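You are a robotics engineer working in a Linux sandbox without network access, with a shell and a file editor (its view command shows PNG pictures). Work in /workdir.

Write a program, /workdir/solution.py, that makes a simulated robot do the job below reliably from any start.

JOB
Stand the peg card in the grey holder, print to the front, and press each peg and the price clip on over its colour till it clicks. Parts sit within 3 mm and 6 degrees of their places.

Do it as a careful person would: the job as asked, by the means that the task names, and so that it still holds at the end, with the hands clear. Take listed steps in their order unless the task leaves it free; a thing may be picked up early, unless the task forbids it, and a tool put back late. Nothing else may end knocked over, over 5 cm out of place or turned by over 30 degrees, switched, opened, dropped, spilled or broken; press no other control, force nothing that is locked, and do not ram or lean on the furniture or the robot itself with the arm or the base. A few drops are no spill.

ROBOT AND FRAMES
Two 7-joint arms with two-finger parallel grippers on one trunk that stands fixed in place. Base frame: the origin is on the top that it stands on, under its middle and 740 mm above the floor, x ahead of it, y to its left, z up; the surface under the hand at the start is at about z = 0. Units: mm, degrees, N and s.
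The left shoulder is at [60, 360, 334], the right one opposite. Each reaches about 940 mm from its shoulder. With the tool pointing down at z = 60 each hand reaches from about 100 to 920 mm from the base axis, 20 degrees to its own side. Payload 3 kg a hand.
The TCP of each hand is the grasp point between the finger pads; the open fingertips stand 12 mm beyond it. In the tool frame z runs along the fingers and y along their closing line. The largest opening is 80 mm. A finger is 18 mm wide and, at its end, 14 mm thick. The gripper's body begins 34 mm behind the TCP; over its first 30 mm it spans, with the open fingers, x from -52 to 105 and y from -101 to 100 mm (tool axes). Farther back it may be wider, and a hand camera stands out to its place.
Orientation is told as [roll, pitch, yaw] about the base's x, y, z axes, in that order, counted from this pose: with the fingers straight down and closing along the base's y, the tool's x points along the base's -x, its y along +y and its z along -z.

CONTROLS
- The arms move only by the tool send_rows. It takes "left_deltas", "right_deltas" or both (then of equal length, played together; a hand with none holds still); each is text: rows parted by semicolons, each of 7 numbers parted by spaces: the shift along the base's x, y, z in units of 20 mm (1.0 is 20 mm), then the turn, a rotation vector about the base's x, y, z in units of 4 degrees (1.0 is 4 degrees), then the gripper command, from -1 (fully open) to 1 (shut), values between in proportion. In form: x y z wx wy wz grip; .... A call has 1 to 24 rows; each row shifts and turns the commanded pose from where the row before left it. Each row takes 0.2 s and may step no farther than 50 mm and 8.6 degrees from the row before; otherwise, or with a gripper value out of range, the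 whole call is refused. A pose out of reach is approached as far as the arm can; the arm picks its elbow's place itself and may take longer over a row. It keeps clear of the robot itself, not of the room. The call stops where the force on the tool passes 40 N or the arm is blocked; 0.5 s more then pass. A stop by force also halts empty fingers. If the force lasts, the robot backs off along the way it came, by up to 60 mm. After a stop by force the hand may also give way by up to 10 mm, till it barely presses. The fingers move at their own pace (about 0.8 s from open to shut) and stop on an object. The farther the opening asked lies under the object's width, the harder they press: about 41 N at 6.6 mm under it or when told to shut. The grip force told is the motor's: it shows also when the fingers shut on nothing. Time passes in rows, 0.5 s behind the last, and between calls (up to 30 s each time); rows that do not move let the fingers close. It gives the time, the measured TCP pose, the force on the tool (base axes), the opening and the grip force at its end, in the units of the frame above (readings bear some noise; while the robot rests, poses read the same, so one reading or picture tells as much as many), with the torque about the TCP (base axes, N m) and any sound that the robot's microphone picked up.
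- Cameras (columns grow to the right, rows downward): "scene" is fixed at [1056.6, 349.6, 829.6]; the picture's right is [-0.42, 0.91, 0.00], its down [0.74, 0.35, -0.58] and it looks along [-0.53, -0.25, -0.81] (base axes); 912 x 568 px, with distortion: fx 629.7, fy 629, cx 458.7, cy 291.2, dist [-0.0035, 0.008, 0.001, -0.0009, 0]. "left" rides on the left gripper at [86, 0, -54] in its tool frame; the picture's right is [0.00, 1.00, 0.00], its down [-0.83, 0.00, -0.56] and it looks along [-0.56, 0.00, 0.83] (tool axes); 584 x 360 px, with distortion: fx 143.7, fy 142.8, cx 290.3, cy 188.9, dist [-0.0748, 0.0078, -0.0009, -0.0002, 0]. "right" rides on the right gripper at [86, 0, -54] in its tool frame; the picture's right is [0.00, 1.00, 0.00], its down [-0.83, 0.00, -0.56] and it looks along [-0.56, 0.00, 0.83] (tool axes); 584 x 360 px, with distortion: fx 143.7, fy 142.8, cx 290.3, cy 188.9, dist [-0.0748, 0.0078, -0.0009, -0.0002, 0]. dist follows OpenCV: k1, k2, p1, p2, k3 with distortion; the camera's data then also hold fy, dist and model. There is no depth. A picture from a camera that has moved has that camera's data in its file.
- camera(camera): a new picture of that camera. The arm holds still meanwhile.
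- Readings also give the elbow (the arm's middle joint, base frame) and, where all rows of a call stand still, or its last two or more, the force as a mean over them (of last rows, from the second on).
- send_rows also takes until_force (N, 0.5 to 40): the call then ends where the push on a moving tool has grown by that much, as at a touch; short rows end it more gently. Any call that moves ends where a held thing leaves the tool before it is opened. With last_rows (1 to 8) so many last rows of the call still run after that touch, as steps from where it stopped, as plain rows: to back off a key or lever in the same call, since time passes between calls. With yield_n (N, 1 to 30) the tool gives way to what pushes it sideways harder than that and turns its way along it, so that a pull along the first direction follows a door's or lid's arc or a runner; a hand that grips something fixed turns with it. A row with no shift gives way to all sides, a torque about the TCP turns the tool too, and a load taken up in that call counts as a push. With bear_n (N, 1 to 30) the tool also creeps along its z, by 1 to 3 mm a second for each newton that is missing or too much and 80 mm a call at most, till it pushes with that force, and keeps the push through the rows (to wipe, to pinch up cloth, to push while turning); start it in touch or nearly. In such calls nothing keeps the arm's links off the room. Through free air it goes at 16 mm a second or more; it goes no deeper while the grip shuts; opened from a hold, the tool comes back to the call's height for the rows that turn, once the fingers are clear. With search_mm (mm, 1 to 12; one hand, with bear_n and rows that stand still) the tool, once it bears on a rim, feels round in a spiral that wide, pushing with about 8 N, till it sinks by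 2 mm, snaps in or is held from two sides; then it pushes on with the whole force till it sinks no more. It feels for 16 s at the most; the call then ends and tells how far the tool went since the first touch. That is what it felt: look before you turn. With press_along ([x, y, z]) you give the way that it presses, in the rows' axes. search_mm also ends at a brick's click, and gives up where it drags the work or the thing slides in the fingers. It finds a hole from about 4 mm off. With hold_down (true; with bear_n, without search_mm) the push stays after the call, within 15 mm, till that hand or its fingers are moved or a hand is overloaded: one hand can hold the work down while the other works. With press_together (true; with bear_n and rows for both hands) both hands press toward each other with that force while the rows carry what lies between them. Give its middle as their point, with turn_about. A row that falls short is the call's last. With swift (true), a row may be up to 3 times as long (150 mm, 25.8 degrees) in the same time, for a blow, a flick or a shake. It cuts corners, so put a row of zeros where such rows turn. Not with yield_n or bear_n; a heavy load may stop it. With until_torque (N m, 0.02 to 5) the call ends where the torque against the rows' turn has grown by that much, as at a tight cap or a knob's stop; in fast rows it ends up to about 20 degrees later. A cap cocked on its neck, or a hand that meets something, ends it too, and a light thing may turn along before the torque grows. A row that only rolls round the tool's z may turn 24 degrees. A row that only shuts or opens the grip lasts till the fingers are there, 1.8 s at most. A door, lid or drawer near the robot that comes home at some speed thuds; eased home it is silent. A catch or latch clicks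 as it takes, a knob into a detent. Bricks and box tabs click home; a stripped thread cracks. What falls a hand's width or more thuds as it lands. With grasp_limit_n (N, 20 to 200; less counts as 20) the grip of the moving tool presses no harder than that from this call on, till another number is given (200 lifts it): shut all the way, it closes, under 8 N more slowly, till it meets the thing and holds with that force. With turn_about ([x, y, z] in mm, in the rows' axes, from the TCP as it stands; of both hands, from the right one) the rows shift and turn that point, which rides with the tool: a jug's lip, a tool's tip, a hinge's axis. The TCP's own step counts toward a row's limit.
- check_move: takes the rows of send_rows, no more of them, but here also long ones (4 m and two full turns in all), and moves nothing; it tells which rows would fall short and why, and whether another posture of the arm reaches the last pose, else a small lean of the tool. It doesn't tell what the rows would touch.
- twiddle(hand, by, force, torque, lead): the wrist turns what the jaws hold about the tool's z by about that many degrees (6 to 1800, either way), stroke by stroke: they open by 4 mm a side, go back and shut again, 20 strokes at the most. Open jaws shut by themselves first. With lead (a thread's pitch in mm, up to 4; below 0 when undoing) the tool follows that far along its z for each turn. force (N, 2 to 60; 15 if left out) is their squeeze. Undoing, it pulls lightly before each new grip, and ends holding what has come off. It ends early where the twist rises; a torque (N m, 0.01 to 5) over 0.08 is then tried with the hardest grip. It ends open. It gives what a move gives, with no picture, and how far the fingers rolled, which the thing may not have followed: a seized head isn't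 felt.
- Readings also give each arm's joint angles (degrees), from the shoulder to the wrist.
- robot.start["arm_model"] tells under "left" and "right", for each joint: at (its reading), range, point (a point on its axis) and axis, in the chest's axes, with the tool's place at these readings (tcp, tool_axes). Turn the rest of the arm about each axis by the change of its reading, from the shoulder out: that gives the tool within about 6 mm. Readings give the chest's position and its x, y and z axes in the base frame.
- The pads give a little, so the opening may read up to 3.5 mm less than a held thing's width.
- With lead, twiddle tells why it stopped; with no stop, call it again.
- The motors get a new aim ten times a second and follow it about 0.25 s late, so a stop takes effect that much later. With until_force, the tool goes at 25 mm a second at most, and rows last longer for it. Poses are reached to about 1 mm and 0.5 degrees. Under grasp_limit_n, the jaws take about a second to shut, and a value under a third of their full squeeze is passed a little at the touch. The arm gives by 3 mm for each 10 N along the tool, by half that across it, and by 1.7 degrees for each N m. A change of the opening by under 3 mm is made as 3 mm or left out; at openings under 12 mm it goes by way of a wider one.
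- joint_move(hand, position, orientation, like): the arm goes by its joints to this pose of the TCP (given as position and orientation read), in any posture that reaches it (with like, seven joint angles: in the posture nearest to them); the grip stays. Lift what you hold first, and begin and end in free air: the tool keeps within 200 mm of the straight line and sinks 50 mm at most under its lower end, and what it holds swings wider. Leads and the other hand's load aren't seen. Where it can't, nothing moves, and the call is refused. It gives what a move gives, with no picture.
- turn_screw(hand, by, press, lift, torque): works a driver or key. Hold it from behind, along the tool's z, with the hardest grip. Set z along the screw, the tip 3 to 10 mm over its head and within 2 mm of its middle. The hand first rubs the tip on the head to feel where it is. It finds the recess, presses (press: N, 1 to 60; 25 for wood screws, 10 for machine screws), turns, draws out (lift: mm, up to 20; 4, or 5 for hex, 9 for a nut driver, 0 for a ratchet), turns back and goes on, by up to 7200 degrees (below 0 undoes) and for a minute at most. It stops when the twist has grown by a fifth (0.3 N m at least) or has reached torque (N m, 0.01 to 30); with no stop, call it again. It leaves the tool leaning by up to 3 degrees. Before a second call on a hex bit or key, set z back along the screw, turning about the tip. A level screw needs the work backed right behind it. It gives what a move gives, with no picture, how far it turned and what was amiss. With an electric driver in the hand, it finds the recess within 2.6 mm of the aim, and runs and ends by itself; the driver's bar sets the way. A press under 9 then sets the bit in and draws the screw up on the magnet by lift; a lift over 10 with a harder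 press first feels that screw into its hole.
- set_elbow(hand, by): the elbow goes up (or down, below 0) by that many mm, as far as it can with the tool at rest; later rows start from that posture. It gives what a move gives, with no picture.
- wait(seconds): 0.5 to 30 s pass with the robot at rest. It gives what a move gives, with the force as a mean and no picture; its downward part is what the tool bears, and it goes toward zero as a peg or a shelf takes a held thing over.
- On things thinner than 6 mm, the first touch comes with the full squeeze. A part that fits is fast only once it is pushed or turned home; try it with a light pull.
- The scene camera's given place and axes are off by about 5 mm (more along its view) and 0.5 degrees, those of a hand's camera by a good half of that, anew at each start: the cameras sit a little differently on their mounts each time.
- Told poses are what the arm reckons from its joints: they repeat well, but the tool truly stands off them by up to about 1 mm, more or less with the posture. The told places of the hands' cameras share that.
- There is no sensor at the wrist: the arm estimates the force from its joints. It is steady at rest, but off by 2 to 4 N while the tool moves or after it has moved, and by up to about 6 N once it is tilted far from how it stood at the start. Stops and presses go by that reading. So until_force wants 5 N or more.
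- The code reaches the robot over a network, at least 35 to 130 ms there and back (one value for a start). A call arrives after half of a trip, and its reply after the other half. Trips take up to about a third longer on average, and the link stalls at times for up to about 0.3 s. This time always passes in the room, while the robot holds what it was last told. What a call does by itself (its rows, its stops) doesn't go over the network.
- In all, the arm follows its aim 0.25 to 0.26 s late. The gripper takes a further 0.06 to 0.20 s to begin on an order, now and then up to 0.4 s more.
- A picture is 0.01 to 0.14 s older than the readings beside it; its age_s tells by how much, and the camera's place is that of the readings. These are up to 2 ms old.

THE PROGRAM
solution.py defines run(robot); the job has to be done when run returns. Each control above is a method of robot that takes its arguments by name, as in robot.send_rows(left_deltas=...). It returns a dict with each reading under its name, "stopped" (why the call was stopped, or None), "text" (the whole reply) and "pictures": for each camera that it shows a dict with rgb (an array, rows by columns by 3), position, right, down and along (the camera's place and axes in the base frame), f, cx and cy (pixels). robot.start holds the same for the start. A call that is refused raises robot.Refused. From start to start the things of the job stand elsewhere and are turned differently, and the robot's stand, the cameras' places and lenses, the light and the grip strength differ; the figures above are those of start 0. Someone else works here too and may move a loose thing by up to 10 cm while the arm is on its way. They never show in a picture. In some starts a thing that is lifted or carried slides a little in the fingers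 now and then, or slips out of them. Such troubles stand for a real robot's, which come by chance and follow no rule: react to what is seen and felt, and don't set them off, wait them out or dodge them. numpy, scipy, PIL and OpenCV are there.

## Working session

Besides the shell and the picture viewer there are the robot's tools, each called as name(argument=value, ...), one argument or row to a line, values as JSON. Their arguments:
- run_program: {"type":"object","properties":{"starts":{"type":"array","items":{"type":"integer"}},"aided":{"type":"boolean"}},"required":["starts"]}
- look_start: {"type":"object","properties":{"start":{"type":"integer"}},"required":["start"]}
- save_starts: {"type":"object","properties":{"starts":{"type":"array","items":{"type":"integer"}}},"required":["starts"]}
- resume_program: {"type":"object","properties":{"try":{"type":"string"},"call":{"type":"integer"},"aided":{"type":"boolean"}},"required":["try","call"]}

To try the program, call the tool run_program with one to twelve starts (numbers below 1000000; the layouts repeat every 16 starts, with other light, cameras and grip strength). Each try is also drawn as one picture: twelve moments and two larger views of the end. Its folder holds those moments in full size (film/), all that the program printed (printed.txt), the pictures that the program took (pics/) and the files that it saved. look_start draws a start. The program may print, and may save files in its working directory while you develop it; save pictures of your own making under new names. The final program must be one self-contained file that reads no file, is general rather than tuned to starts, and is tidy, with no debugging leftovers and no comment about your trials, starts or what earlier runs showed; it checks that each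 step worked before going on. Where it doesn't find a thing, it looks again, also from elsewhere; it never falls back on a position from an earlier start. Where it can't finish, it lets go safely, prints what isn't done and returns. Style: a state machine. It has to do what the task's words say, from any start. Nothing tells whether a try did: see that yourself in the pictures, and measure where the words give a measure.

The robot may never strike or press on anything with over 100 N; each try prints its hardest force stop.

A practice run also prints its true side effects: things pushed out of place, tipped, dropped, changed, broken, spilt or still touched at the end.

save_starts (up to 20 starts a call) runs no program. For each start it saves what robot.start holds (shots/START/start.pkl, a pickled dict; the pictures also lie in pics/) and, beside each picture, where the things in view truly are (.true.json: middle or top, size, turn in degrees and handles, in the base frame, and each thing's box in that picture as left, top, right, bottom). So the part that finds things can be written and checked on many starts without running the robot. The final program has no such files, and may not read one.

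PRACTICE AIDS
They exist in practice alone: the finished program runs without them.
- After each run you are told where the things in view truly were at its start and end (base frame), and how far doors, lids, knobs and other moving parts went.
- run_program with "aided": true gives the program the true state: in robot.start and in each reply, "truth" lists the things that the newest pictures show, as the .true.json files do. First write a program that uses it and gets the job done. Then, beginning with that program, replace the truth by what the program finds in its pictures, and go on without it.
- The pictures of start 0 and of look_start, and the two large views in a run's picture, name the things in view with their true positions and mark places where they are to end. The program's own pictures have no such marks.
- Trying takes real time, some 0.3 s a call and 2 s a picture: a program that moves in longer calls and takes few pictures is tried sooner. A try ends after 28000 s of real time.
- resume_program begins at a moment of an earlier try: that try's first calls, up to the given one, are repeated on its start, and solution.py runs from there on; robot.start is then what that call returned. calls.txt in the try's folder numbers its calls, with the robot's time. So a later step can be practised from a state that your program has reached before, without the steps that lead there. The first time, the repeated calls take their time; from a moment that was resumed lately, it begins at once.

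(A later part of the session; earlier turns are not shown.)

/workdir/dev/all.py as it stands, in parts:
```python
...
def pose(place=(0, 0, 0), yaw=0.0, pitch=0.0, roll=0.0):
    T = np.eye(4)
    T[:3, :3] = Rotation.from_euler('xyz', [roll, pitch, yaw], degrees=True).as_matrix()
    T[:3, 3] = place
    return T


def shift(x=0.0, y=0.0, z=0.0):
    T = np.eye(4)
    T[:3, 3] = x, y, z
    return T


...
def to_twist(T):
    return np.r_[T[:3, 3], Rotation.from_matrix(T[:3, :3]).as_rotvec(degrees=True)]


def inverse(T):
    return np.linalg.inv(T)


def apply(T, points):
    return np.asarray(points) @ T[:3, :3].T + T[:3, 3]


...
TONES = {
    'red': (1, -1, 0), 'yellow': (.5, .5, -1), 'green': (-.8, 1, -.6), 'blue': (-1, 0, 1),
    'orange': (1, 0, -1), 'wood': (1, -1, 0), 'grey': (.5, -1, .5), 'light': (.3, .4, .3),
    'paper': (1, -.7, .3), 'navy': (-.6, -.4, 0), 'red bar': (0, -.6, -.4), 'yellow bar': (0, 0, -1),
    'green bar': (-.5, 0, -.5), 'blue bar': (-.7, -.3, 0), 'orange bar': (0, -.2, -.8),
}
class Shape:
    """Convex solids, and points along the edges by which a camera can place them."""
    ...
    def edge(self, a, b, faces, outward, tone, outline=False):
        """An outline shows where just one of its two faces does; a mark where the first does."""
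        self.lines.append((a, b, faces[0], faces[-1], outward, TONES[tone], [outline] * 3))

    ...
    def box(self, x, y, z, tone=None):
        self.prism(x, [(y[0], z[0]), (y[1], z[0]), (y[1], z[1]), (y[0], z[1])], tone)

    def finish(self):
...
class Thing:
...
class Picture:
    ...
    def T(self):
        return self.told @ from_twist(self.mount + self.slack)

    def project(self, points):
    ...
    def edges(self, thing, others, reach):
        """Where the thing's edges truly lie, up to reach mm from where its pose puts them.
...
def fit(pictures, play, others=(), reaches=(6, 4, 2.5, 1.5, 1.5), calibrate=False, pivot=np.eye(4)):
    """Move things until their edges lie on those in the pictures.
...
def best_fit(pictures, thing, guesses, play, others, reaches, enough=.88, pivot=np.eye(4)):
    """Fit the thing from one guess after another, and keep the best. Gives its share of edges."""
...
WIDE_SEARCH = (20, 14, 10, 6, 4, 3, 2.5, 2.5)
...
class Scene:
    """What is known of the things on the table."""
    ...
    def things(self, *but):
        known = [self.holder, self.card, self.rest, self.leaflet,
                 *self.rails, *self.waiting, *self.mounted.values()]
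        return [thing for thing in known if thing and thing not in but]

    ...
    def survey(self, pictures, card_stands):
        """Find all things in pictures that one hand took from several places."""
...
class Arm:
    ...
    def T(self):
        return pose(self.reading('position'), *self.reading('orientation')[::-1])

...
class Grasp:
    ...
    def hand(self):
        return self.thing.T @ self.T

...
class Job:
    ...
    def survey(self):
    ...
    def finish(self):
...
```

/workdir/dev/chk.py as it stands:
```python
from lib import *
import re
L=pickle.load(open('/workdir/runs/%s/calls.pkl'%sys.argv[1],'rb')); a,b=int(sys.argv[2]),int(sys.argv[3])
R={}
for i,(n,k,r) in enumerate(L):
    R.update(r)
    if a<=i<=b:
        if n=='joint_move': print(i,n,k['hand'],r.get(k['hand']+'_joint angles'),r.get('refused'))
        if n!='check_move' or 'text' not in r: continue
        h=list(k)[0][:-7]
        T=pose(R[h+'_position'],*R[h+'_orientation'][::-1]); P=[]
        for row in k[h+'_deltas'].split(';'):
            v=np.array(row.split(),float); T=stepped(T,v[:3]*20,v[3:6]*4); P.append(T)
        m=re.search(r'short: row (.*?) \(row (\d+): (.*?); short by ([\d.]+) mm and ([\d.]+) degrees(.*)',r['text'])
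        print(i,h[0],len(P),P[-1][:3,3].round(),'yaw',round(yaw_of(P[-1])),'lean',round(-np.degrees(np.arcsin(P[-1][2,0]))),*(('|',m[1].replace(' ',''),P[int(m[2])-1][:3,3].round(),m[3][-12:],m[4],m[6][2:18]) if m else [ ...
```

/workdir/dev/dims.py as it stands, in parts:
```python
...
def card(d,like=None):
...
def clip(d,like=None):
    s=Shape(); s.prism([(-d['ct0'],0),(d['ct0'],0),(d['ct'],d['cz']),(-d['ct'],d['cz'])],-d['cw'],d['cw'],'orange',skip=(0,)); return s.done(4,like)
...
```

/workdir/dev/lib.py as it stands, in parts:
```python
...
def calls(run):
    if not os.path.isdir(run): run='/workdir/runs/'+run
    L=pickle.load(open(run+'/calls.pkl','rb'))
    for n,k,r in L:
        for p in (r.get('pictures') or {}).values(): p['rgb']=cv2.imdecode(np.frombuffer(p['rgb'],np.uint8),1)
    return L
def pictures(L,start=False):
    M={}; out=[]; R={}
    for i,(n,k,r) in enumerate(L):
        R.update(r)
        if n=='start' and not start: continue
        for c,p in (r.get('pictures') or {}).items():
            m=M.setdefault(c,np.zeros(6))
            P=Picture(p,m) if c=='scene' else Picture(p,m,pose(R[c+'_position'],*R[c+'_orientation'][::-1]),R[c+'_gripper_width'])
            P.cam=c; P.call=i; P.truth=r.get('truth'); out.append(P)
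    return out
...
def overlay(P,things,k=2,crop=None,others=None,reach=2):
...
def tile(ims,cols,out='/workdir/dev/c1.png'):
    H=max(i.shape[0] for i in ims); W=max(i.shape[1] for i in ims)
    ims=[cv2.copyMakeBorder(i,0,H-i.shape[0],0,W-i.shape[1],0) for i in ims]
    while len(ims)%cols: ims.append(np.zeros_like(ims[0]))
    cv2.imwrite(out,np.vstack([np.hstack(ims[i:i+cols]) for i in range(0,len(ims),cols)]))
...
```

View /workdir/dev/c1.png

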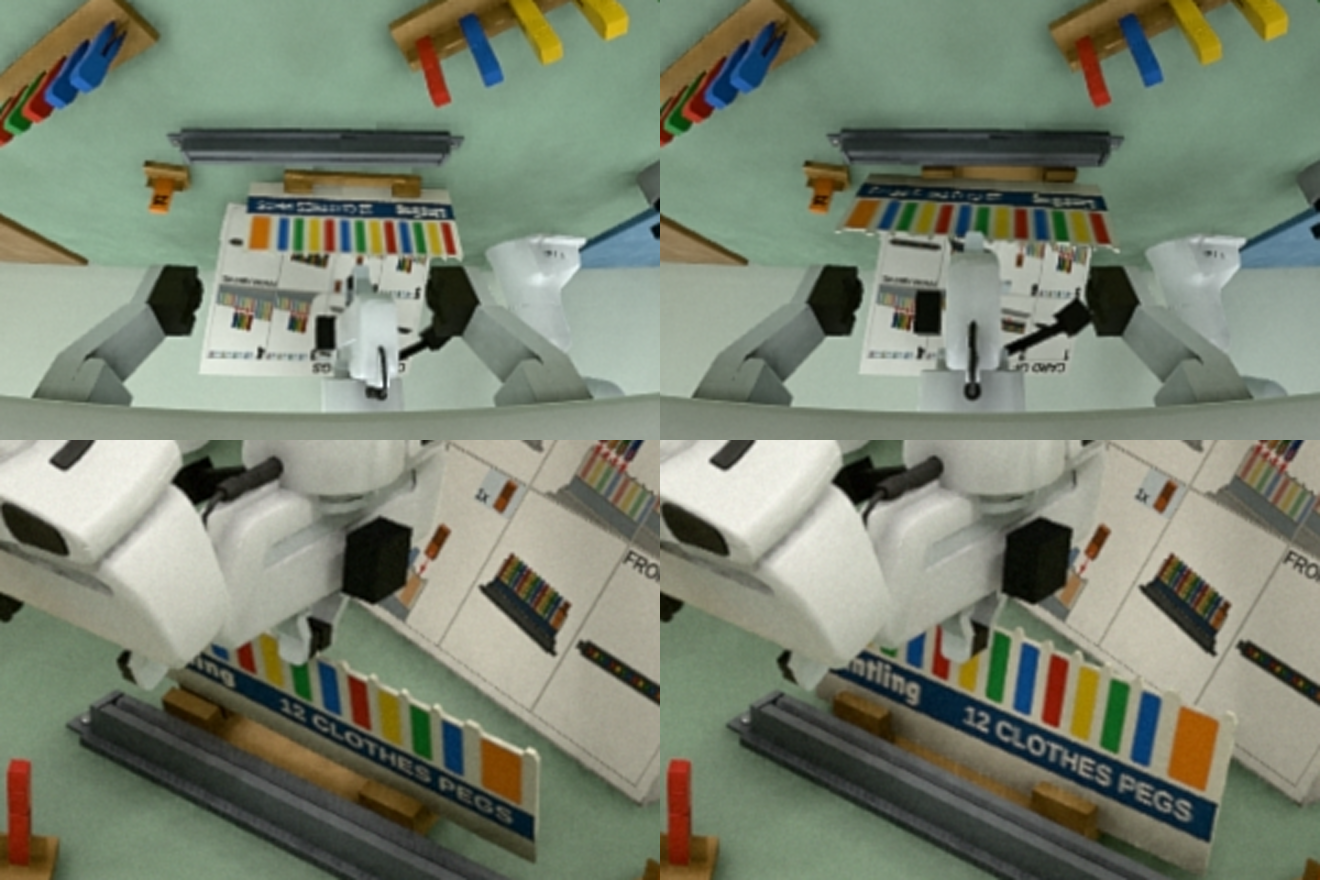

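```bash
cd /workdir/dev && cat > t.py <<'E'
from lib import *
L=calls('019_start1613'); P={p.call:p for p in pictures(L)}
sc=Scene(); sc.survey([P[c] for c in sorted(P)[:4]],False)
print([(t.name,t.T[:3,3].round(1)) for t in sc.things()[:4]])
S=P[29]; fit([S],{t:(0,)*6 for t in [sc.holder,*sc.rails,*sc.waiting]},sc.things(),WIDE_SEARCH,calibrate=True); print(S.mount)
H=pose((550.3,-50.4,141))
G=[H@pose((0,0,-z),0,0,r)@shift(z=-88) for z in (0,10,20) for r in (10,20,30,40)]
s=best_fit([P[28],S],sc.card,G,(10,10,10,10,10,10),[sc.holder],WIDE_SEARCH)
print(s,to_twist(sc.card.T),to_twist(inverse(sc.card.T)@H))
G=[pose((545,y,z),0,0,r) for y in (6,-5) for z in (0,15,30) for r in (0,20)]
s=best_fit([P[28],S],sc.rest,G,(10,10,10,10,10,10),[sc.holder,sc.card],WIDE_SEARCH); print(s,to_twist(sc.rest.T))
ims=[]
for c in (28,29):
    ctr=P[c].project(np.array([[540,0,70.]]))[0].astype(int)
    ims.append(overlay(P[c],[sc.card,sc.rest,sc.holder],3,(ctr[0]-110,ctr[1]-80,ctr[0]+110,ctr[1]+80)))
tile(ims,2)
E
python t.py; for r in ../runs/019* ../runs/016*; do grep -B2 -m1 'STATE stand_card' $r/notes.txt | head -2 | sed 's/.*F/F/' | tr '\n' ' '; echo; done
```

```text
[('holder', array([550.1, -49.6,   0. ])), ('card', array([495.9,  48.8,  10. ])), ('card rest', array([496. ,  48.6,  -0. ])), ('leaflet', array([501.4, 190.4,   0. ]))]
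[-2.28  1.87  3.68  0.16  0.46 -0.11]
0.728494623655914 [542.59 -10.71  33.55  22.31   4.82   1.77] [ -2.3    4.06 114.71 -22.31  -4.82  -1.77]
0.7368421052631579 [524.52  -0.89  27.34  17.94   4.28   0.98]
F [-1.2, 0.7, -0.3] w 2.7 27.7    F [-0.1, 0.2, -0.5] w 3.0 27.1    

F [1.8, -2.6, -1.2] w 2.9 40.4    F [-0.6, -1.1, -0.7] w 2.9 39.9    
F [-0.3, -1.5, 0.1] w 2.7 28.3    F [0.5, 0.7, 0.0] w 3.0 28.1    
F [1.7, -0.3, 2.8] w 2.9 27.8    F [0.0, -0.2, -0.3] w 3.0 28.1    
F [-0.9, 1.3, 0.3] w 2.7 29.6    F [-1.0, 0.7, -2.3] w 3.0 29.2    
F [1.5, -0.3, 0.8] w 2.9 39.4    F [0.6, 0.0, -0.7] w 3.1 39.0    
F [1.1, -1.3, -0.8] w 2.9 44.1    F [0.7, -1.1, -0.6] w 3.0 44.5    
F [-0.2, -0.2, 1.3] w 2.8 31.2    F [-0.4, -0.1, -0.5] w 3.0 30.7    
F [-0.5, -0.6, 3.9] w 2.8 35.1    F [1.2, -0.1, -2.0] w 3.1 34.5    
F [-0.1, -0.1, 1.0] w 2.8 27.1    F [0.0, 0.1, -2.2] w 2.4 28.0    
F [0.3, -0.7, 1.0] w 2.8 42.1    F [-0.6, -1.9, 2.0] w 3.0 41.7    
F [0.2, -2.9, 1.2] w 2.9 26.4    F [-1.5, -1.5, -0.4] w 3.0 26.1    
F [0.7, -1.6, -0.5] w 2.9 39.2    F [0.9, -0.3, -0.4] w 3.0 39.0    
F [-0.2, -1.6, 3.0] w 2.6 45.2    F [1.2, -3.5, -3.1] w 3.0 45.6    
F [0.1, -0.5, 1.0] w 2.9 22.8    F [0.0, -1.0, -0.1] w 3.1 23.1    
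F [1.1, 0.8, -0.2] w 2.9 45.1    F [0.4, 0.8, -0.4] w 3.0 45.4    
F [-1.2, -0.9, 1.0] w 2.8 39.9    F [-0.6, 0.7, -2.5] w 3.1 39.7    
F [1.6, 1.6, 2.0] w 2.7 42.8    F [1.1, 0.6, -0.6] w 3.1 43.4    
F [-0.3, 0.1, -1.0] w 2.9 27.2    F [-0.2, -0.8, -4.8] w 3.1 27.5    
```

View /workdir/dev/c1.png

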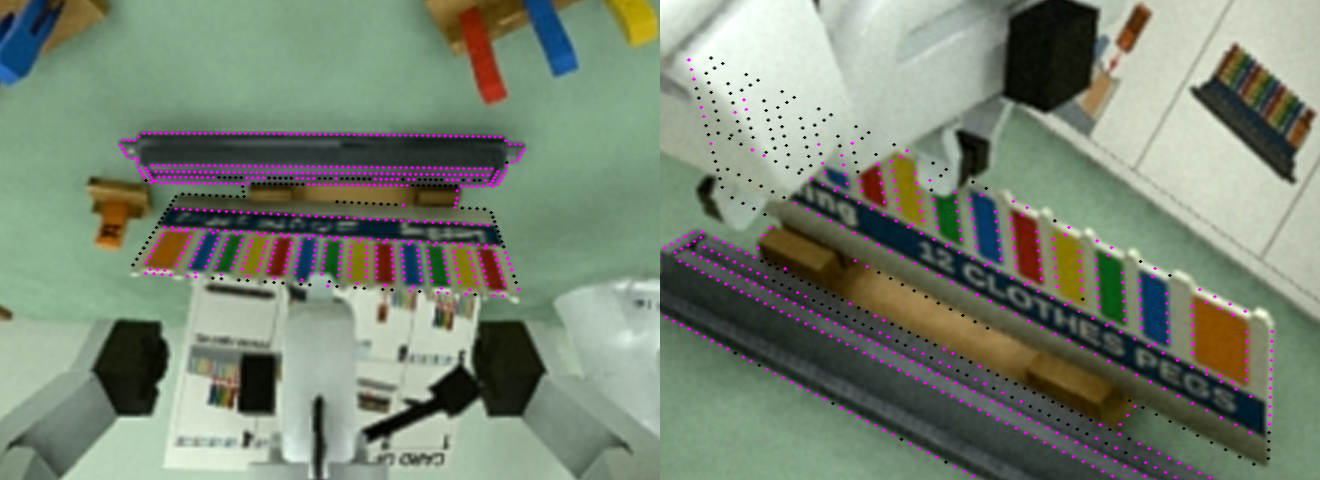

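```bash
cd /workdir && cat > dev/ctx.sh <<'E'
#!/bin/bash
# ctx.sh run call before after
f=/workdir/runs/$1/notes.txt; n=$(grep -n "^  #$2 " $f | head -1 | cut -d: -f1); a=$((n-$3)); [ $a -lt 1 ] && a=1
sed -n "$a,$((n+$4))p" $f | grep -v 'camera \(left\|right\|scene\)$\|every row is in reach' | sed "s/, / /g;s/  */ /g;s/{'until_force': \([0-9]*\)}/u\1/;s/stopped in row [0-9]* ([a-z]* hand): the force on the tool ch.*/TOUCH/" | cut -c1-${5:-150}
E
for r in 1600 1602 1603 1606 1608 1611 1612; do echo == $r; grep -E '^(hover|inhand|press|final|slid|TROUBLE|STATE regrip)' runs/019_start$r/notes.txt | sed 's/  */ /g' | awk '/^hover/{b=""} {b=b"\n"$0} /^STATE regrip/{print b; b=""; k=2; next} k>0{print; k--; b=""}' | grep -v '^$' | grep -v 'final.*True' | cut -c1-110 | head -30; done
```

```text
== 1600
== 1602
hover red peg 1.0 [-1.18 -0.12 -0. -0. 0. 0.39] [ 0. 0. 71. -0. -0. -90.]
inhand 1.0 [-0. -0.42 0.11 -0.45 -0.07 0.05] 0.0
slid [ -0.27 0.33 -13.8 ]
press 9.5 2
STATE regrip 8
final 8 False 0.81 [ 1.14 0.12 -4.59 -0.07 3.86 0.03]
TROUBLE the red peg is out of reach
hover blue peg 1.0 [-0.36 0.99 -0. 0. -0. 0.34] [ 0. 0. 71. 0. 0. 90.]
inhand 1.0 [0.07 0.13 1.34 0.15 0.93 0.01] 0.0
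slid [ -0.13 0.03 -13.8 ]
press 9.8 16
STATE regrip 11
final 11 False 0.85 [ 0.08 0.14 10.28 -0.13 0.5 -0.34]
press snap 0.2 17
hover price clip 0.95 [ 0.13 0.44 0. -0. 0. 0.31] [ 0. 0. 43.6 0. 0. 0. ]
inhand 1.0 [ 0.06 0.04 0.36 0.19 3.14 -0.04] 0.0
slid [ 0.51 -0.53 -11. ]
press snap -0.2 23
TROUBLE no yellow part is in sight and in reach
TROUBLE no yellow part is in sight and in reach
TROUBLE no yellow part is in sight and in reach
TROUBLE no yellow part is in sight and in reach
TROUBLE no yellow part is in sight and in reach
final 8 False 0.89 [ 3.87 -0.22 8.87 0.3 12.6 -0.04]
STATE regrip 8
final 8 False 0.83 [ 3.7 -0.09 9.24 0.22 12.27 -0.09]
press snap 1.1 20
== 1603
hover blue peg 1.0 [-0.37 -0.52 0. 0. 0. -0.2 ] [ 0. 0. 71. -0. -0. -90.]
inhand 1.0 [ 0.07 0.31 -1.14 -0.31 -0.85 -0.06] 0.0
slid [ -0.76 -0.3 -13.59]
press 10.9 17
STATE regrip 3
final 3 False 0.88 [-0.23 -0.74 12.21 -0.04 0.27 -0.22]
press snap 0.9 19
hover blue peg 1.0 [-0.13 -1.26 -0. -0. 0. 0.36] [ 0. 0. 71. -0. -0. -90.]
inhand 1.0 [ 0.02 0.18 -1.6 0.03 -0.39 -0.02] 0.0
slid [ -0.07 0.66 -14. ]
press 10.0 10
STATE regrip 7
final 7 False 0.89 [-0.25 -0.42 7.63 0.56 -0.06 -0.1 ]
press snap -2.6 12
hover yellow peg 1.0 [-0.2 0.62 0. -0. -0. 0.12] [ 0. 0. 71. 0. 0. 90.]
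inhand 1.0 [ 0.01 0.22 -1.97 0.04 -1.49 -0.03] 0.0
slid [ -1.19 -0.17 -13.7 ]
press 11.3 10
STATE regrip 9
final 9 False 0.88 [-0.93 0.63 11.1 0.14 -1.71 -0.12]
press snap -0.3 18
hover blue peg 1.0 [-0.25 1.06 0. -0. -0. 0.15] [ 0. 0. 71. 0. 0. 90.]
inhand 1.0 [ 0.06 0.22 -1.35 -0.01 -1.01 -0.04] 0.0
slid [ -0.03 0.22 -13.59]
press 11.5 11
STATE regrip 11
final 11 False 0.89 [-0.05 0.71 11.94 0.04 -0.41 0.11]
press snap 0.1 14
== 1606
hover blue peg 1.0 [-0.35 -0.04 -0. 0. -0. -0.2 ] [ 0. 0. 71. 0. 0. 90.]
inhand 1.0 [ 0.03 -0.15 -0.53 -0.32 -0.28 0.02] 0.0
slid [ -0.69 0.06 -14.1 ]
press 10.7 17
STATE regrip 11
final 11 False 0.82 [ 0.67 -0.05 11.85 -0.01 0.05 -0.41]
press snap 0.2 24
hover price clip 0.88 [0.08 0.2 0. 0. 0. 0.57] [ 0. 0. 43.6 0. 0. 180. ]
inhand 1.0 [-0.11 0.45 0.67 0.17 3.32 -0.08] 0.0
slid [ 0.03 0.21 -11.2 ]
press snap -0.6 23
STATE regrip 10
TROUBLE the green peg is out of reach
STATE regrip 10
TROUBLE the green peg is out of reach
STATE regrip 10
press -3.6 23
STATE regrip 6
press -4.4 0
== 1608
hover blue peg 1.0 [-0.62 0.35 -0. -0. -0. -0.02] [ 0. 0. 71. -0. -0. -90.]
inhand 1.0 [ 0.04 -0.44 -1. -0.22 -1.38 0.05] 0.0
slid [ -0.01 -0.03 -13.8 ]
press 11.0 16
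STATE regrip 7
final 7 False 0.85 [-0.28 0.12 8.79 0.05 -0.66 -0.19]
press snap -1.8 25
hover blue peg 1.0 [-0. 0.53 0. -0. -0. 0.14] [ 0. 0. 71. 0. 0. 90.]
inhand 1.0 [ 0.05 -0.39 -1.35 -0.05 0.15 0.04] 0.0
slid [ -0.13 -0.13 -13.69]
press 11.2 17
STATE regrip 11
final 11 False 0.86 [-0.13 0.68 12.76 0.02 0.27 -0.04]
press snap 1.7 25
hover price clip 0.98 [-0.19 -0.34 0. 0. 0. -0.14] [ 0. 0. 43.6 -28.16 0. 177.78]
inhand 1.0 [ 0.02 -0.84 0.96 -0.44 3.28 -0.02] 0.0
slid [ -0.3 0.31 -11. ]
press snap -0.6 26
STATE regrip 9
TROUBLE the yellow peg is out of reach
STATE regrip 9
press -3.1 16
== 1611
hover yellow peg 1.0 [ 0.5 -0.17 -0. 0. -0. 0.02] [ 0. 0. 71. 0. 0. 90.]
inhand 1.0 [ 0.06 0.02 -0.38 -0.19 0.16 0.01] 0.0
slid [ -0.24 -0.2 -13.7 ]
press 9.0 14
STATE regrip 9
final 9 False 0.86 [ 0.5 -0.62 9.41 0.16 0.26 -0.51]
press snap 0.1 14
hover blue peg 1.0 [ 0.52 -0.58 -0. 0. 0. -0.28] [ 0. 0. 71. 0. 0. 90.]
inhand 1.0 [ 0.01 0.13 0.15 0.32 -1.21 -0.01] 0.0
slid [ 0.13 0.22 -13.6 ]
press 10.2 10
STATE regrip 11
final 11 False 0.85 [ 0.19 0.72 8.23 -0.3 0.23 -0.22]
press snap -2.4 12
== 1612
hover red peg 1.0 [ 0.04 0.17 0. 0. 0. -0.3 ] [ 0. 0. 71. 0. 0. 90.]
inhand 1.0 [-0.06 -0.2 -0.16 0.06 -0.12 0.03] 0.0
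slid [ 0.03 0.45 -14. ]
press 11.4 14
STATE regrip 8
final 8 False 0.83 [ 0.74 0.54 10.64 -0.27 1.07 -0.23]
press snap -1.3 23
hover price clip 0.82 [-2.83 0.3 -0. 0. -0. -0.29] [ 0. 0. 43.6 0. 0. 0. ]
inhand 1.0 [ 0.06 0.49 0.2 0.07 0.64 -0.11] 0.0
slid [ -0.49 0.65 -11.91]
press -2.7 33
STATE regrip 12
final 12 False 0.88 [ 2.17 -0.04 2.61 0.13 -12.89 0.06]
press snap 0.2 22
STATE regrip 11
press -3.4 7
```

```bash
cd /workdir && for a in "1606 10" "1608 9" "1612 11"; do set -- $a; grep -E "^final $2 |^wrong" runs/019_start$1/notes.txt | sed 's/  */ /g'| cut -c1-100; echo; done; grep -E '^hover price|^survey' runs/019_start1612/notes.txt | sed 's/  */ /g;s/\[(.*(.price/price/' | cut -c1-150; grep -B3 '^final 0' runs/019_start16{06,08,12}/notes.txt | grep camera; grep -B1 '^hover price' runs/019_start1612/notes.txt | grep camera;  grep -B1 '^final 8' runs/019_start1602/notes.txt | grep camera
```

```text
final 10 True 0.91 [-1.23 0.11 0.75 -0.23 -4.78 0.03]
wrong [10] [-0.22 -0.1 -0.6 0.21 -0.02 -0.15]
final 10 True 0.91 [-0.83 -0.07 -4.92 -0.24 -3.6 0.11]
final 10 True 0.89 [-1.15 -0.21 0.75 -0.34 -4.82 0.16]
wrong [10] [ 0.2 -0.33 -0.35 0.25 0. -0.15]
final 10 True 0.95 [-0.73 -0.26 -4.3 -0.46 -4.43 0.24]
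final 10 True 0.92 [-1.23 -0.28 0.93 -0.52 -4.91 0.26]
wrong [10] [-0.21 -0.5 0.09 0.42 0.01 -0.23]
final 10 True 0.93 [-0.54 -0.41 -2.31 -0.65 -4.83 0.21]
final 10 True 0.9 [ 0.2 -0.19 -0.03 0.11 -0.35 0.04]
wrong [6] [-0.58 -0.6 -0. 1.43 -0.01 -0.18]
final 10 True 0.91 [ 0.35 -0.37 0.05 0.08 -0.43 0.03]
wrong [] [-0.53 -0.96 -0.11 0.56 -0.01 -0.2 ]

final 9 True 0.87 [-0.86 -0.09 1.58 -0.37 -8.05 0.01]
wrong [9] [1.2 0.14 0.11 0.65 0.07 0.14]
final 9 True 0.89 [-0.45 -0.5 -3.1 -0.29 -6.8 0.15]
final 9 True 0.84 [-0.74 -0.6 1.31 -0.59 -8.3 0.13]
wrong [9] [0.78 0.14 0.24 0.56 0.05 0.03]
final 9 True 0.84 [-0.49 -0.68 -1.76 -0.71 -7. 0.11]
final 9 True 0.89 [ 0.49 -0.29 0.05 -0.21 -0.98 -0.02]
wrong [] [0.78 0.14 0.29 0.15 0.02 0.01]

final 11 True 0.89 [0.66 0.41 0.85 0.28 7.01 0.06]
wrong [11] [ 0.78 -0.48 -0.07 0.03 0.01 0.14]
final 11 True 0.97 [ 0.43 0.37 -2.49 0.4 5.59 0.11]
final 11 True 0.93 [-0.52 0.33 -0.07 0.29 1.08 -0.04]
wrong [] [ 0.83 0.11 -0.08 0.51 -0.05 0.07]

survey [-2.19 0.14 -0.06 0.24 -0.14 -0.01] price clip', [679.7, -56.0])]
survey [ 0.73 0.19 -5.07 0.08 -0.01 -0.13] price clip', [678.1, -56.5]), ('red peg', [265.5, -48.9]), ('yellow peg', [286.5, -48.9]), ('green peg', [3
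hover price clip 0.91 [ 4.47 0.05 -0. -0. 0. 0.02] [ 0. 0. 43.6 0. 0. 180. ]
survey [ 1.09 -0.12 -7.11 -0.07 -0.06 -0.08] price clip', [678.7, -56.3]), ('red peg', [265.5, -48.8]), ('yellow peg', [286.5, -48.8]), ('green peg', 
hover price clip 0.82 [-2.83 0.3 -0. 0. -0. -0.29] [ 0. 0. 43.6 0. 0. 0. ]
runs/019_start1606/notes.txt-  #396 camera right
runs/019_start1606/notes.txt-  #426 camera right
runs/019_start1606/notes.txt-  #456 camera right
runs/019_start1606/notes.txt-  #485 camera right
runs/019_start1606/notes.txt-  #509 camera right
runs/019_start1608/notes.txt-  #463 camera right
runs/019_start1608/notes.txt-  #493 camera right
runs/019_start1608/notes.txt-  #520 camera right
runs/019_start1612/notes.txt-  #468 camera right
runs/019_start1612/notes.txt-  #494 camera right
  #392 camera left
  #415 camera left
  #294 camera right
  #1145 camera right
```

```bash
cd /workdir/dev && cat >> lib.py <<'E'
def cropat(P,pt,w=60,h=50,k=4,things=(),others=None):
    c=P.project(np.array([pt],float))[0].astype(int); H,W=P.rgb.shape[:2]
    x0=int(np.clip(c[0]-w,0,W-2*w)); y0=int(np.clip(c[1]-h,0,H-2*h))
    return overlay(P,list(things),k,(x0,y0,x0+2*w,y0+2*h),others)
def pics(run): return {p.call:p for p in pictures(calls(run))}
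E
cat > t.py <<'E'
from lib import *
A=pics('019_start1612'); B=pics('019_start1602'); C=pics('019_start1608')
tile([cropat(A[392],(679,-57,40),52,45),cropat(A[415],(679,-57,40),52,45),cropat(A[468],(499,-50,110),52,45),cropat(B[294],(484,-100,110),52,45),cropat(B[1145],(484,-100,110),52,45),cropat(C[463],(557,-100,110),52,45)],3)
E
python t.py; ./ctx.sh 019_start1608 463 400 0 | grep -A22 'hover yellow' | tail -23
```

```text
hover yellow peg 1.0 [-0.89 -0.66 0. -0. -0. 0.1 ] [ 0. 0. 71. -19.61 19.61 88.44]
 #343 t377 r [178.6 -203.0 106.5] [-0.1 24.9 58.9] F [-1.8 1.3 1.0] w 24.0 0.0 
 #344 t378 r [177.8 -203.5 83.0] [-0.1 24.9 58.3] F [-0.6 1.1 1.8] w 24.0 0.0 u9 
 #345 t379 r [177.9 -203.5 82.9] [-0.1 25.3 58.4] F [-1.1 1.1 1.8] w 11.1 44.3 
 #346 t381 r [177.7 -203.3 115.1] [-0.2 25.3 58.4] F [-1.8 0.4 -0.2] w 11.1 44.5 
STATE slide_on 9
 #348 t385 r [556.4 -99.6 208.4] [0.2 24.8 90.3] F [-2.0 1.2 -0.8] w 11.1 44.5 
inhand 1.0 [-0. -0.92 0.31 -0.62 -0.38 -0.17] 0.0
lean 0.88 [ 1.21 -0.16 0. 0.42 0. 0.04]
 #350 t387 r [556.1 -100.6 197.4] [-0.1 24.5 90.0] F [-0.6 1.0 -0.6] w 11.1 44.2 
 #351 t388 r [556.3 -100.9 169.9] [-0.1 24.5 90.0] F [-2.5 2.0 2.3] w 11.1 44.3 u7 
slid [ 0.56 -0.19 -13.99]
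STATE press_on 9
 #352 t389 r [555.7 -99.3 169.8] [0.2 25.0 90.2] F [-3.2 1.3 0.7] w 11.1 44.4 
 #353 t390 r [556.1 -98.9 168.1] [0.1 25.0 90.1] F [-3.6 1.2 4.7] w 11.1 43.7 
 #354 t391 r [555.9 -99.4 162.4] [-0.4 25.2 89.9] F [-2.5 1.8 0.7] w 11.1 43.9 
press 16.5 1
 #355 t392 r [555.9 -99.4 162.6] [-0.4 25.2 89.9] F [-2.5 1.8 0.5] w 11.1 44.0 
 #356 t393 r [555.9 -99.4 162.5] [-0.4 25.2 89.9] F [-2.6 1.7 0.6] w 23.1 0.1 snap 
 #357 t394 r [555.8 -99.3 212.5] [-0.4 25.2 89.9] F [-0.6 1.0 -1.5] w 23.1 0.1 
STATE take_part 9
 #359 t397 r [484.4 -210.3 419.6] [0.0 0.3 78.0] F [-2.0 0.2 -0.2] w 23.1 0.0 
 #360 t399 r [340.3 -102.3 720.2] [0.0 0.1 42.4] F [-0.7 0.2 0.3] w 23.1 0.0 {'hand': 'right' 'position': [339.64233286677177 -102.50607144973361 720.
```

View /workdir/dev/c1.png

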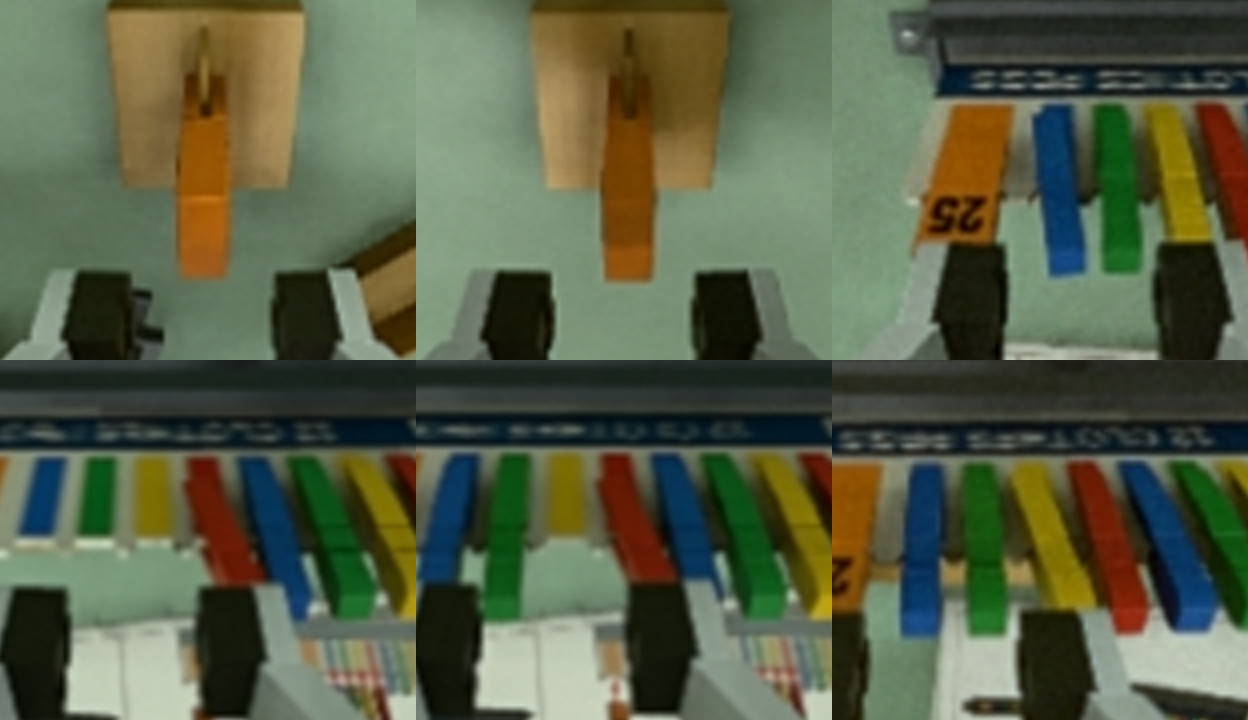

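```bash
cd /workdir/dev && cat >> lib.py <<'E'
import re
def mounts(run):
    """call number -> mount after each survey"""
    out={}; last=0; cam=None
    for l in open('/workdir/runs/%s/notes.txt'%run):
        m=re.match(r'  #(\d+) camera (left|right)',l)
        if m: last,cam=int(m[1]),m[2]
        if l.startswith('survey'): out[last]=(cam,np.array(l.split('[')[1].split(']')[0].split(),float))
    return out
def calibrated_pics(run):
    P=pics(run); M=mounts(run)
    for c,p in P.items():
        ms=[m for k,(cam,m) in M.items() if cam==p.cam and k<=c+10]
        p.mount=ms[-1].copy() if ms else np.zeros(6)
    return P
E
cat > t.py <<'E'
from lib import *
ims=[]
for run,cs in (('019_start1612',(392,468)),('019_start1605',(None,))):
    A=calibrated_pics(run)
    for c in cs:
      for P in ([A[c]] if c else [A[sorted(A)[2]],A[sorted(A)[20]]]):
        k=9; w=P.opening/2
        ctr=apply(P.hand,[[0,-w-8,2]]); cc=P.project(ctr)[0].astype(int); x0,y0=cc[0]-36,cc[1]-25
        im=overlay(P,[],k,(x0,y0,x0+72,y0+50)).copy()
        for pt in itertools.product((-9,9),(-w,-w-14),(-12,9)):
            u=(P.project(apply(P.hand,[pt]))[0]-(x0,y0)+.5)*k-.5
            cv2.circle(im,tuple(u.round().astype(int).tolist()),3,(0,0,255) if pt[0]<0 else (255,255,0),-1)
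        ims.append(im); print(P.cam,P.opening,P.mount)
tile(ims,2)
E
python t.py
```

```text
Traceback (most recent call last):
  File "/workdir/dev/t.py", line 7, in <module>
    k=9; w=P.opening/2
           ^^^^^^^^^
AttributeError: 'Picture' object has no attribute 'opening'
```

View /workdir/dev/c1.png

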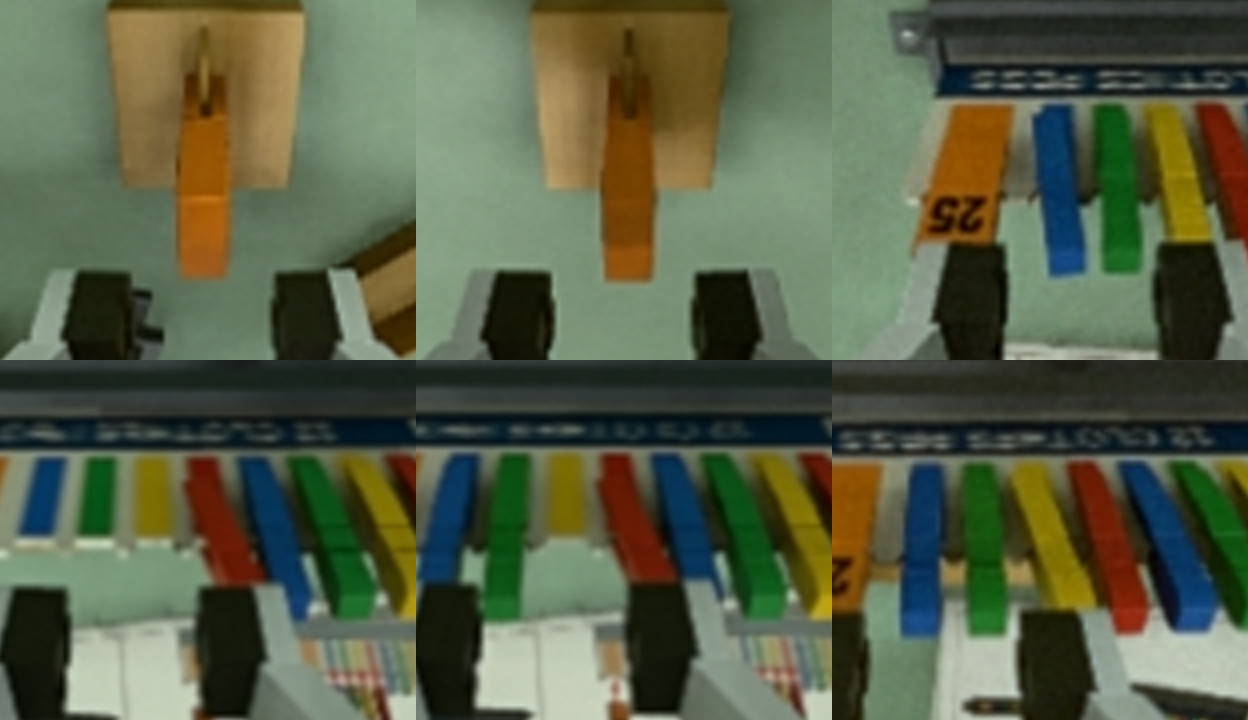

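```bash
cd /workdir/dev && sed -i "s/P.cam=c; /P.cam=c; P.opening=R.get(c+'_gripper_width'); /" lib.py && python t.py
```

```text
left 27.0 [ 0.73  0.19 -5.07  0.08 -0.01 -0.13]
right 26.7 [-2.19  0.14 -0.06  0.24 -0.14 -0.01]
right 80.2 [-2.    1.08 -2.19  0.42 -0.18  0.03]
right 16.0 [-2.    1.08 -2.19  0.42 -0.18  0.03]
```

View /workdir/dev/c1.png

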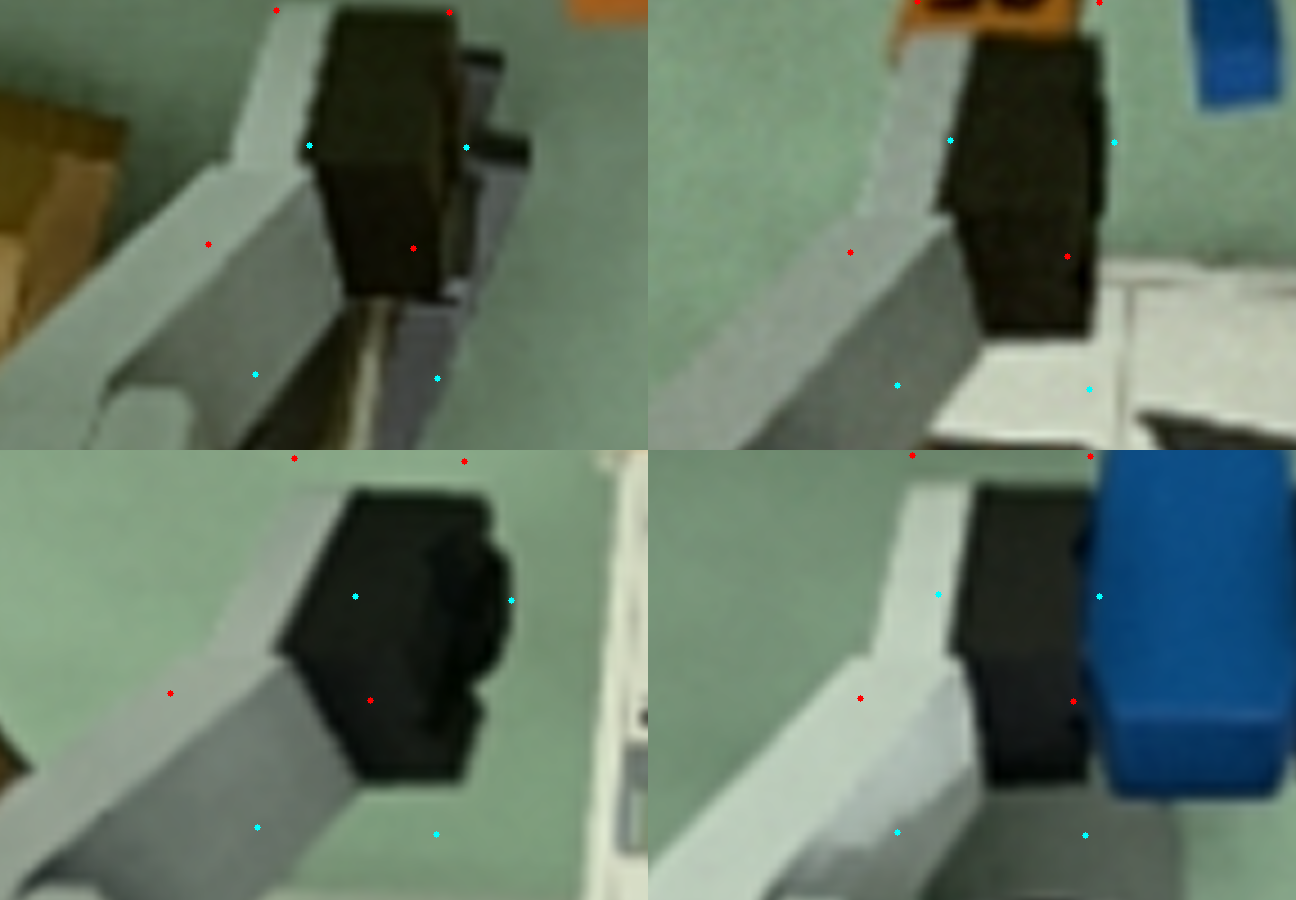

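```bash
cd /workdir/dev && cat > t.py <<'E'
from lib import *
TONES['dark']=(-.3,-.4,-.3)
def pad(w,zt,zb,yo,yo2,which):
    s=Shape(2); f=[(-1,0,0)]
    for side in (-1,1):
        a,b=side*(w+2.5),side*(w+yo)
        E=[((-9,a,zt),(-9,b-side,zt),f,(0,0,-1)),((9,a,zb),(9,b-side,zb),f,(0,0,1)),((-9,b,zt+1),(-9,b,zb-1),f,(0,side,0)),((-8,side*(w+yo2),zb),(8,side*(w+yo2),zb),f,(0,side,0))]
        s.edge(*E[which],'dark')
    s.box((-1,1),(-1,1),(60,61)); return s.finish()
R=[]
for run in sorted(os.listdir('../runs')):
    if run[:3] not in ('015','016','019') or '1601' in run: continue
    A=calibrated_pics(run); ks=sorted(A); cam=A[ks[0]].cam
    for grp in (ks[:4],[k for k in ks if A[k].cam==cam and 25<A[k].opening<35][:8]):
        row=[]
        for which in range(4):
            v=[]
            for k in grp:
                P=A[k]; P.free[:]=1
                t=Thing('p',pad(P.opening/2,-9,6,10,10,which),P.hand); f=P.edges(t,(),3)
                if f is None: continue
                pts,g,off,_,w=f; loc=apply(inverse(P.hand),pts); gl=g@P.hand[:3,:3]
                v+=list((off/(gl[:,2] if which<2 else gl[:,1]*np.sign(loc[:,1])))[w>.1])
            row.append(np.mean(np.clip(v,np.median(v)-.7,np.median(v)+.7)))
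        R.append(row)
R=np.array(R); print(R[::2].mean(0),R[::2].std(0)); print(R[1::2].mean(0),R[1::2].std(0)); print((R[::2]-R[1::2]).std(0)); print(R[::2,0])
E
python t.py
```

```text
[ 0.08 -0.55 -1.02 -2.16] [0.57 0.46 0.21 0.45]
[-0.11 -0.58 -0.85 -2.1 ] [0.77 0.57 0.2  0.22]
[0.5  0.34 0.14 0.26]
[ 0.3   0.58  1.29  0.11  0.77  0.58  0.2   0.94 -0.76 -0.37 -0.18 -1.32  0.26 -0.32  0.13 -0.32 -0.12  0.84  0.6   0.27 -0.29 -0.91  0.28 -0.04 -0.08 -0.44  0.02]
```

```bash
cd /workdir/dev && cat > t.py <<'E'
import pickle,glob,numpy as np
np.set_printoptions(suppress=True,precision=0,linewidth=200)
L=pickle.load(open('../runs/019_start1601/calls.pkl','rb'))
for i,(n,k,r) in enumerate(L[:104]):
    if 'left_deltas' in k and n=='send_rows' and (i>85 or i<20): print(i,r['left_position'],r['left_elbow'],r['left_joint angles'])
print(L[0][2]['pictures']['scene']['position'])
for run in sorted(glob.glob('../runs/019*')):
    L=pickle.load(open(run+'/calls.pkl','rb')); s=run[-4:]
    for h in ('left','right'):
        E=np.array([r[h+'_elbow'] for n,k,r in L[4:] if h+'_elbow' in r]); s+=f' {h[0]} {E.min(0)} {E.max(0)}'
    print(s,np.array(L[0][2]['pictures']['scene']['position']))
E
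python t.py
```

```text
1 [616.0, 159.1, 309.7] [181.8, 319.0, 634.1] [15.6, 8.6, 4.4, 111.0, -0.7, 60.5, 20.5]
7 [280.5, 150.2, 309.7] [-99.1, 426.0, 610.8] [29.2, -45.9, 13.9, 161.3, 11.0, 64.1, 34.2]
10 [399.1, 190.0, 310.2] [10.0, 430.1, 648.9] [41.1, -29.1, -13.9, 150.2, -7.8, 58.6, -57.1]
13 [621.1, 149.9, 310.3] [181.0, 298.1, 631.0] [38.7, 10.3, -19.2, 109.4, 3.8, 60.8, -72.2]
16 [729.1, 130.1, 310.2] [272.9, 272.1, 565.3] [25.4, 30.4, -8.4, 79.1, 4.4, 70.9, -163.1]
19 [729.1, 130.1, 310.2] [272.9, 272.1, 565.3] [25.4, 30.4, -8.4, 79.1, 4.4, 70.9, -163.1]
88 [695.5, 149.8, 309.9] [221.0, 196.1, 566.1] [63.2, 35.4, -57.9, 89.7, 31.0, 72.4, -89.3]
91 [767.8, 141.4, 310.1] [296.0, 227.1, 516.1] [40.1, 43.9, -37.5, 64.6, 25.3, 79.4, -174.1]
94 [767.7, 141.4, 310.1] [295.9, 227.1, 517.1] [40.1, 43.9, -37.5, 64.6, 25.3, 79.4, -174.1]
96 [384.5, 145.3, 310.4] [70.1, 484.0, 636.0] [71.6, -32.6, -36.0, 148.1, -21.2, 61.1, 43.3]
97 [369.2, 150.1, 310.0] [57.0, 492.1, 633.0] [68.9, -34.9, -33.0, 150.5, -20.6, 61.6, 50.8]
100 [489.8, 190.6, 309.8] [136.8, 495.9, 621.1] [91.3, -32.2, -64.1, 135.1, -32.5, 64.1, -43.3]
102 [489.6, 190.3, 309.9] [136.8, 495.9, 621.1] [91.3, -32.2, -64.0, 135.1, -32.5, 64.0, -43.3]
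103 [487.8, 186.6, 324.2] [134.0, 497.0, 621.0] [90.6, -32.6, -61.9, 134.0, -32.0, 66.1, -43.5]
[-184. -257.  760.]
1600 l [-133.  149.  369.] [384. 512. 661.] r [ -21. -369.  564.] [ 261. -244.  659.] [2115.  939. 1318.]
1601 l [-99. 196. 475.] [353. 498. 650.] r [ -20. -360.  651.] [  31. -354.  659.] [-184. -257.  760.]
1602 l [-19. 219. 564.] [243. 371. 659.] r [-152. -383.  476.] [ 351. -128.  661.] [1343. -493.  965.]
1603 l [-20. 220. 521.] [289. 371. 659.] r [-129. -501.  376.] [ 365. -166.  661.] [1478. -485.  944.]
1604 l [-21. 184. 507.] [313. 361. 658.] r [-126. -522.  372.] [ 384. -256.  661.] [1095. -486.  720.]
1605 l [-21. 237. 562.] [274. 367. 659.] r [-124. -402.  386.] [329. -75. 661.] [1018. -276.  842.]
1606 l [-20. 242. 565.] [258. 362. 658.] r [-120. -597.  335.] [ 373. -126.  661.] [1157. -541.  632.]
1608 l [-20. 212. 547.] [277. 361. 659.] r [-178. -458.  347.] [ 368. -229.  661.] [1069. -447.  778.]
1611 l [-20. 230. 567.] [248. 361. 659.] r [-126. -400.  427.] [ 363. -267.  661.] [-178. -222.  686.]
1612 l [-21. 179. 439.] [351. 367. 659.] r [-152. -407.  446.] [ 352. -110.  661.] [-182. -204.  761.]
1613 l [-20. 191. 371.] [373. 361. 658.] r [-118. -432.  333.] [ 364. -111.  661.] [1040. -772.  635.]
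1614 l [-121.  150.  454.] [362. 508. 661.] r [ -20. -361.  547.] [ 286. -232.  659.] [1100.  242.  753.]
```

```bash
cd /workdir/dev && ./ctx.sh 019_start1614 341 10 14; python chk.py 019_start1614 338 346; echo; python chk.py 019_start1602 640 728 | grep -v '^[0-9]* l' | head -20; grep -E '^(hover|STATE take_part)' ../runs/019_start1602/notes.txt | sed 's/  */ /g' | grep hover | awk '{print $2, $(NF-2),$(NF-1),$NF}' | tr '\n' '|'
```

```text
hover green peg 1.0 [ 0.19 0.95 -0. 0. 0. 0.01] [ 0. 0. 64.17 -60.09 0. 169.68]
 #334 t402 l [182.7 280.4 100.8] [0.4 38.9 -37.0] F [0.3 0.7 -0.8] w 31.8 0.1 
 #335 t403 l [182.9 280.5 76.0] [-0.5 39.0 -38.2] F [1.7 -0.1 -0.2] w 31.8 0.1 u9 
 #336 t404 l [183.0 280.4 75.9] [-0.5 39.0 -38.2] F [1.7 -0.2 0.0] w 16.0 42.1 
 #337 t405 l [183.2 280.5 108.3] [0.0 39.1 -37.8] F [0.3 -2.7 -4.2] w 16.0 41.8 
STATE slide_on 10
 #338 check left hand would fall short: row 2 (row 2: the arm would meet the robot's body; short by 7.0 mm and 0.0 degrees; another posture of the arm
 #339 check left hand would fall short: row 1 (row 1: the arm would meet the robot's body; short by 21.0 mm and 0.0 degrees; another posture of the ar
 #340 check left hand would fall short: row 2 (row 2: the arm would meet the robot's body; short by 7.0 mm and 0.0 degrees; another posture of the arm
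 #341 check left hand would fall short: row 2 (row 2: the arm would meet the robot's body; short by 21.0 mm and 0.0 degrees; another posture of the ar
TROUBLE the left hand has no free way
STATE recover 10
 #343 t407 l [183.3 280.7 143.7] [0.0 39.1 -37.8] F [1.3 -0.8 -3.0] w 16.0 42.0 
STATE slide_on 10
 #345 t413 l [424.3 52.2 226.4] [0.0 38.9 179.9] F [0.4 0.6 -0.4] w 16.0 42.1 
 #346 t414 l [424.6 51.6 201.9] [0.0 38.9 180.0] F [2.6 0.9 0.5] w 16.0 42.7 
inhand 0.78 [-0. 0.25 0.69 0.19 0.18 0.15] 0.0
lean 0.8 [ 1.58 0.03 -0. -1.33 -0. -0.03]
 #348 t416 l [422.5 48.6 189.5] [-1.8 39.2 178.9] F [3.1 -0.6 0.5] w 16.0 42.3 
 #349 t418 l [423.3 48.3 163.7] [-1.6 38.9 178.7] F [5.1 0.3 2.2] w 16.0 41.6 u7 
slid [ 0.34 -0.58 -13.15]
338 l 24 [425.  52. 202.] yaw 180 lean 39 | 2 [183. 280. 168.] robot's body 7.0 another posture 
339 l 13 [425.  52. 202.] yaw 180 lean 39 | 1 [183. 280. 180.] robot's body 21.0 another posture 
340 l 13 [425.  52. 202.] yaw 0 lean 39 | 2 [183. 280. 168.] robot's body 7.0 another posture 
341 l 14 [425.  52. 202.] yaw 0 lean 39 | 2 [183. 280. 180.] robot's body 21.0 another posture 
344 l 23 [425.  52. 202.] yaw 180 lean 39 OK

646 r 8 [ 486. -216.  420.] yaw 6 lean 0 OK
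648 joint_move right [-0.1, -14.1, 6.3, 73.5, 1.9, 120.7, -1.6] None
655 r 20 [ 180. -337.   75.] yaw 28 lean 46 | 17,18,19,20 [ 181. -342.  138.] robot's body 16.0 no clear posture
656 r 21 [ 180. -337.   76.] yaw 28 lean 46 | 18,19,20,21 [ 181. -342.  137.] robot's body 17.0 no clear posture
663 r 20 [ 180. -337.   78.] yaw 28 lean 53 | 17,18,19,20 [ 181. -342.  140.] robot's body 13.0 no clear posture
664 r 21 [ 180. -337.   78.] yaw 28 lean 53 | 18,19,20,21 [ 181. -342.  139.] robot's body 13.0 no clear posture
red 0. 0. ]|yellow 25. 0. ]|green 0. 0. ]|blue 0. 0. ]|red 0. 0. ]|yellow 18. 0. ]|green 39. 0. ]|blue 10. 0. ]|red -0. -0. -90.]|green 39. 0. ]|blue 0. 0. 90.]|price 0. 0. ]|
```

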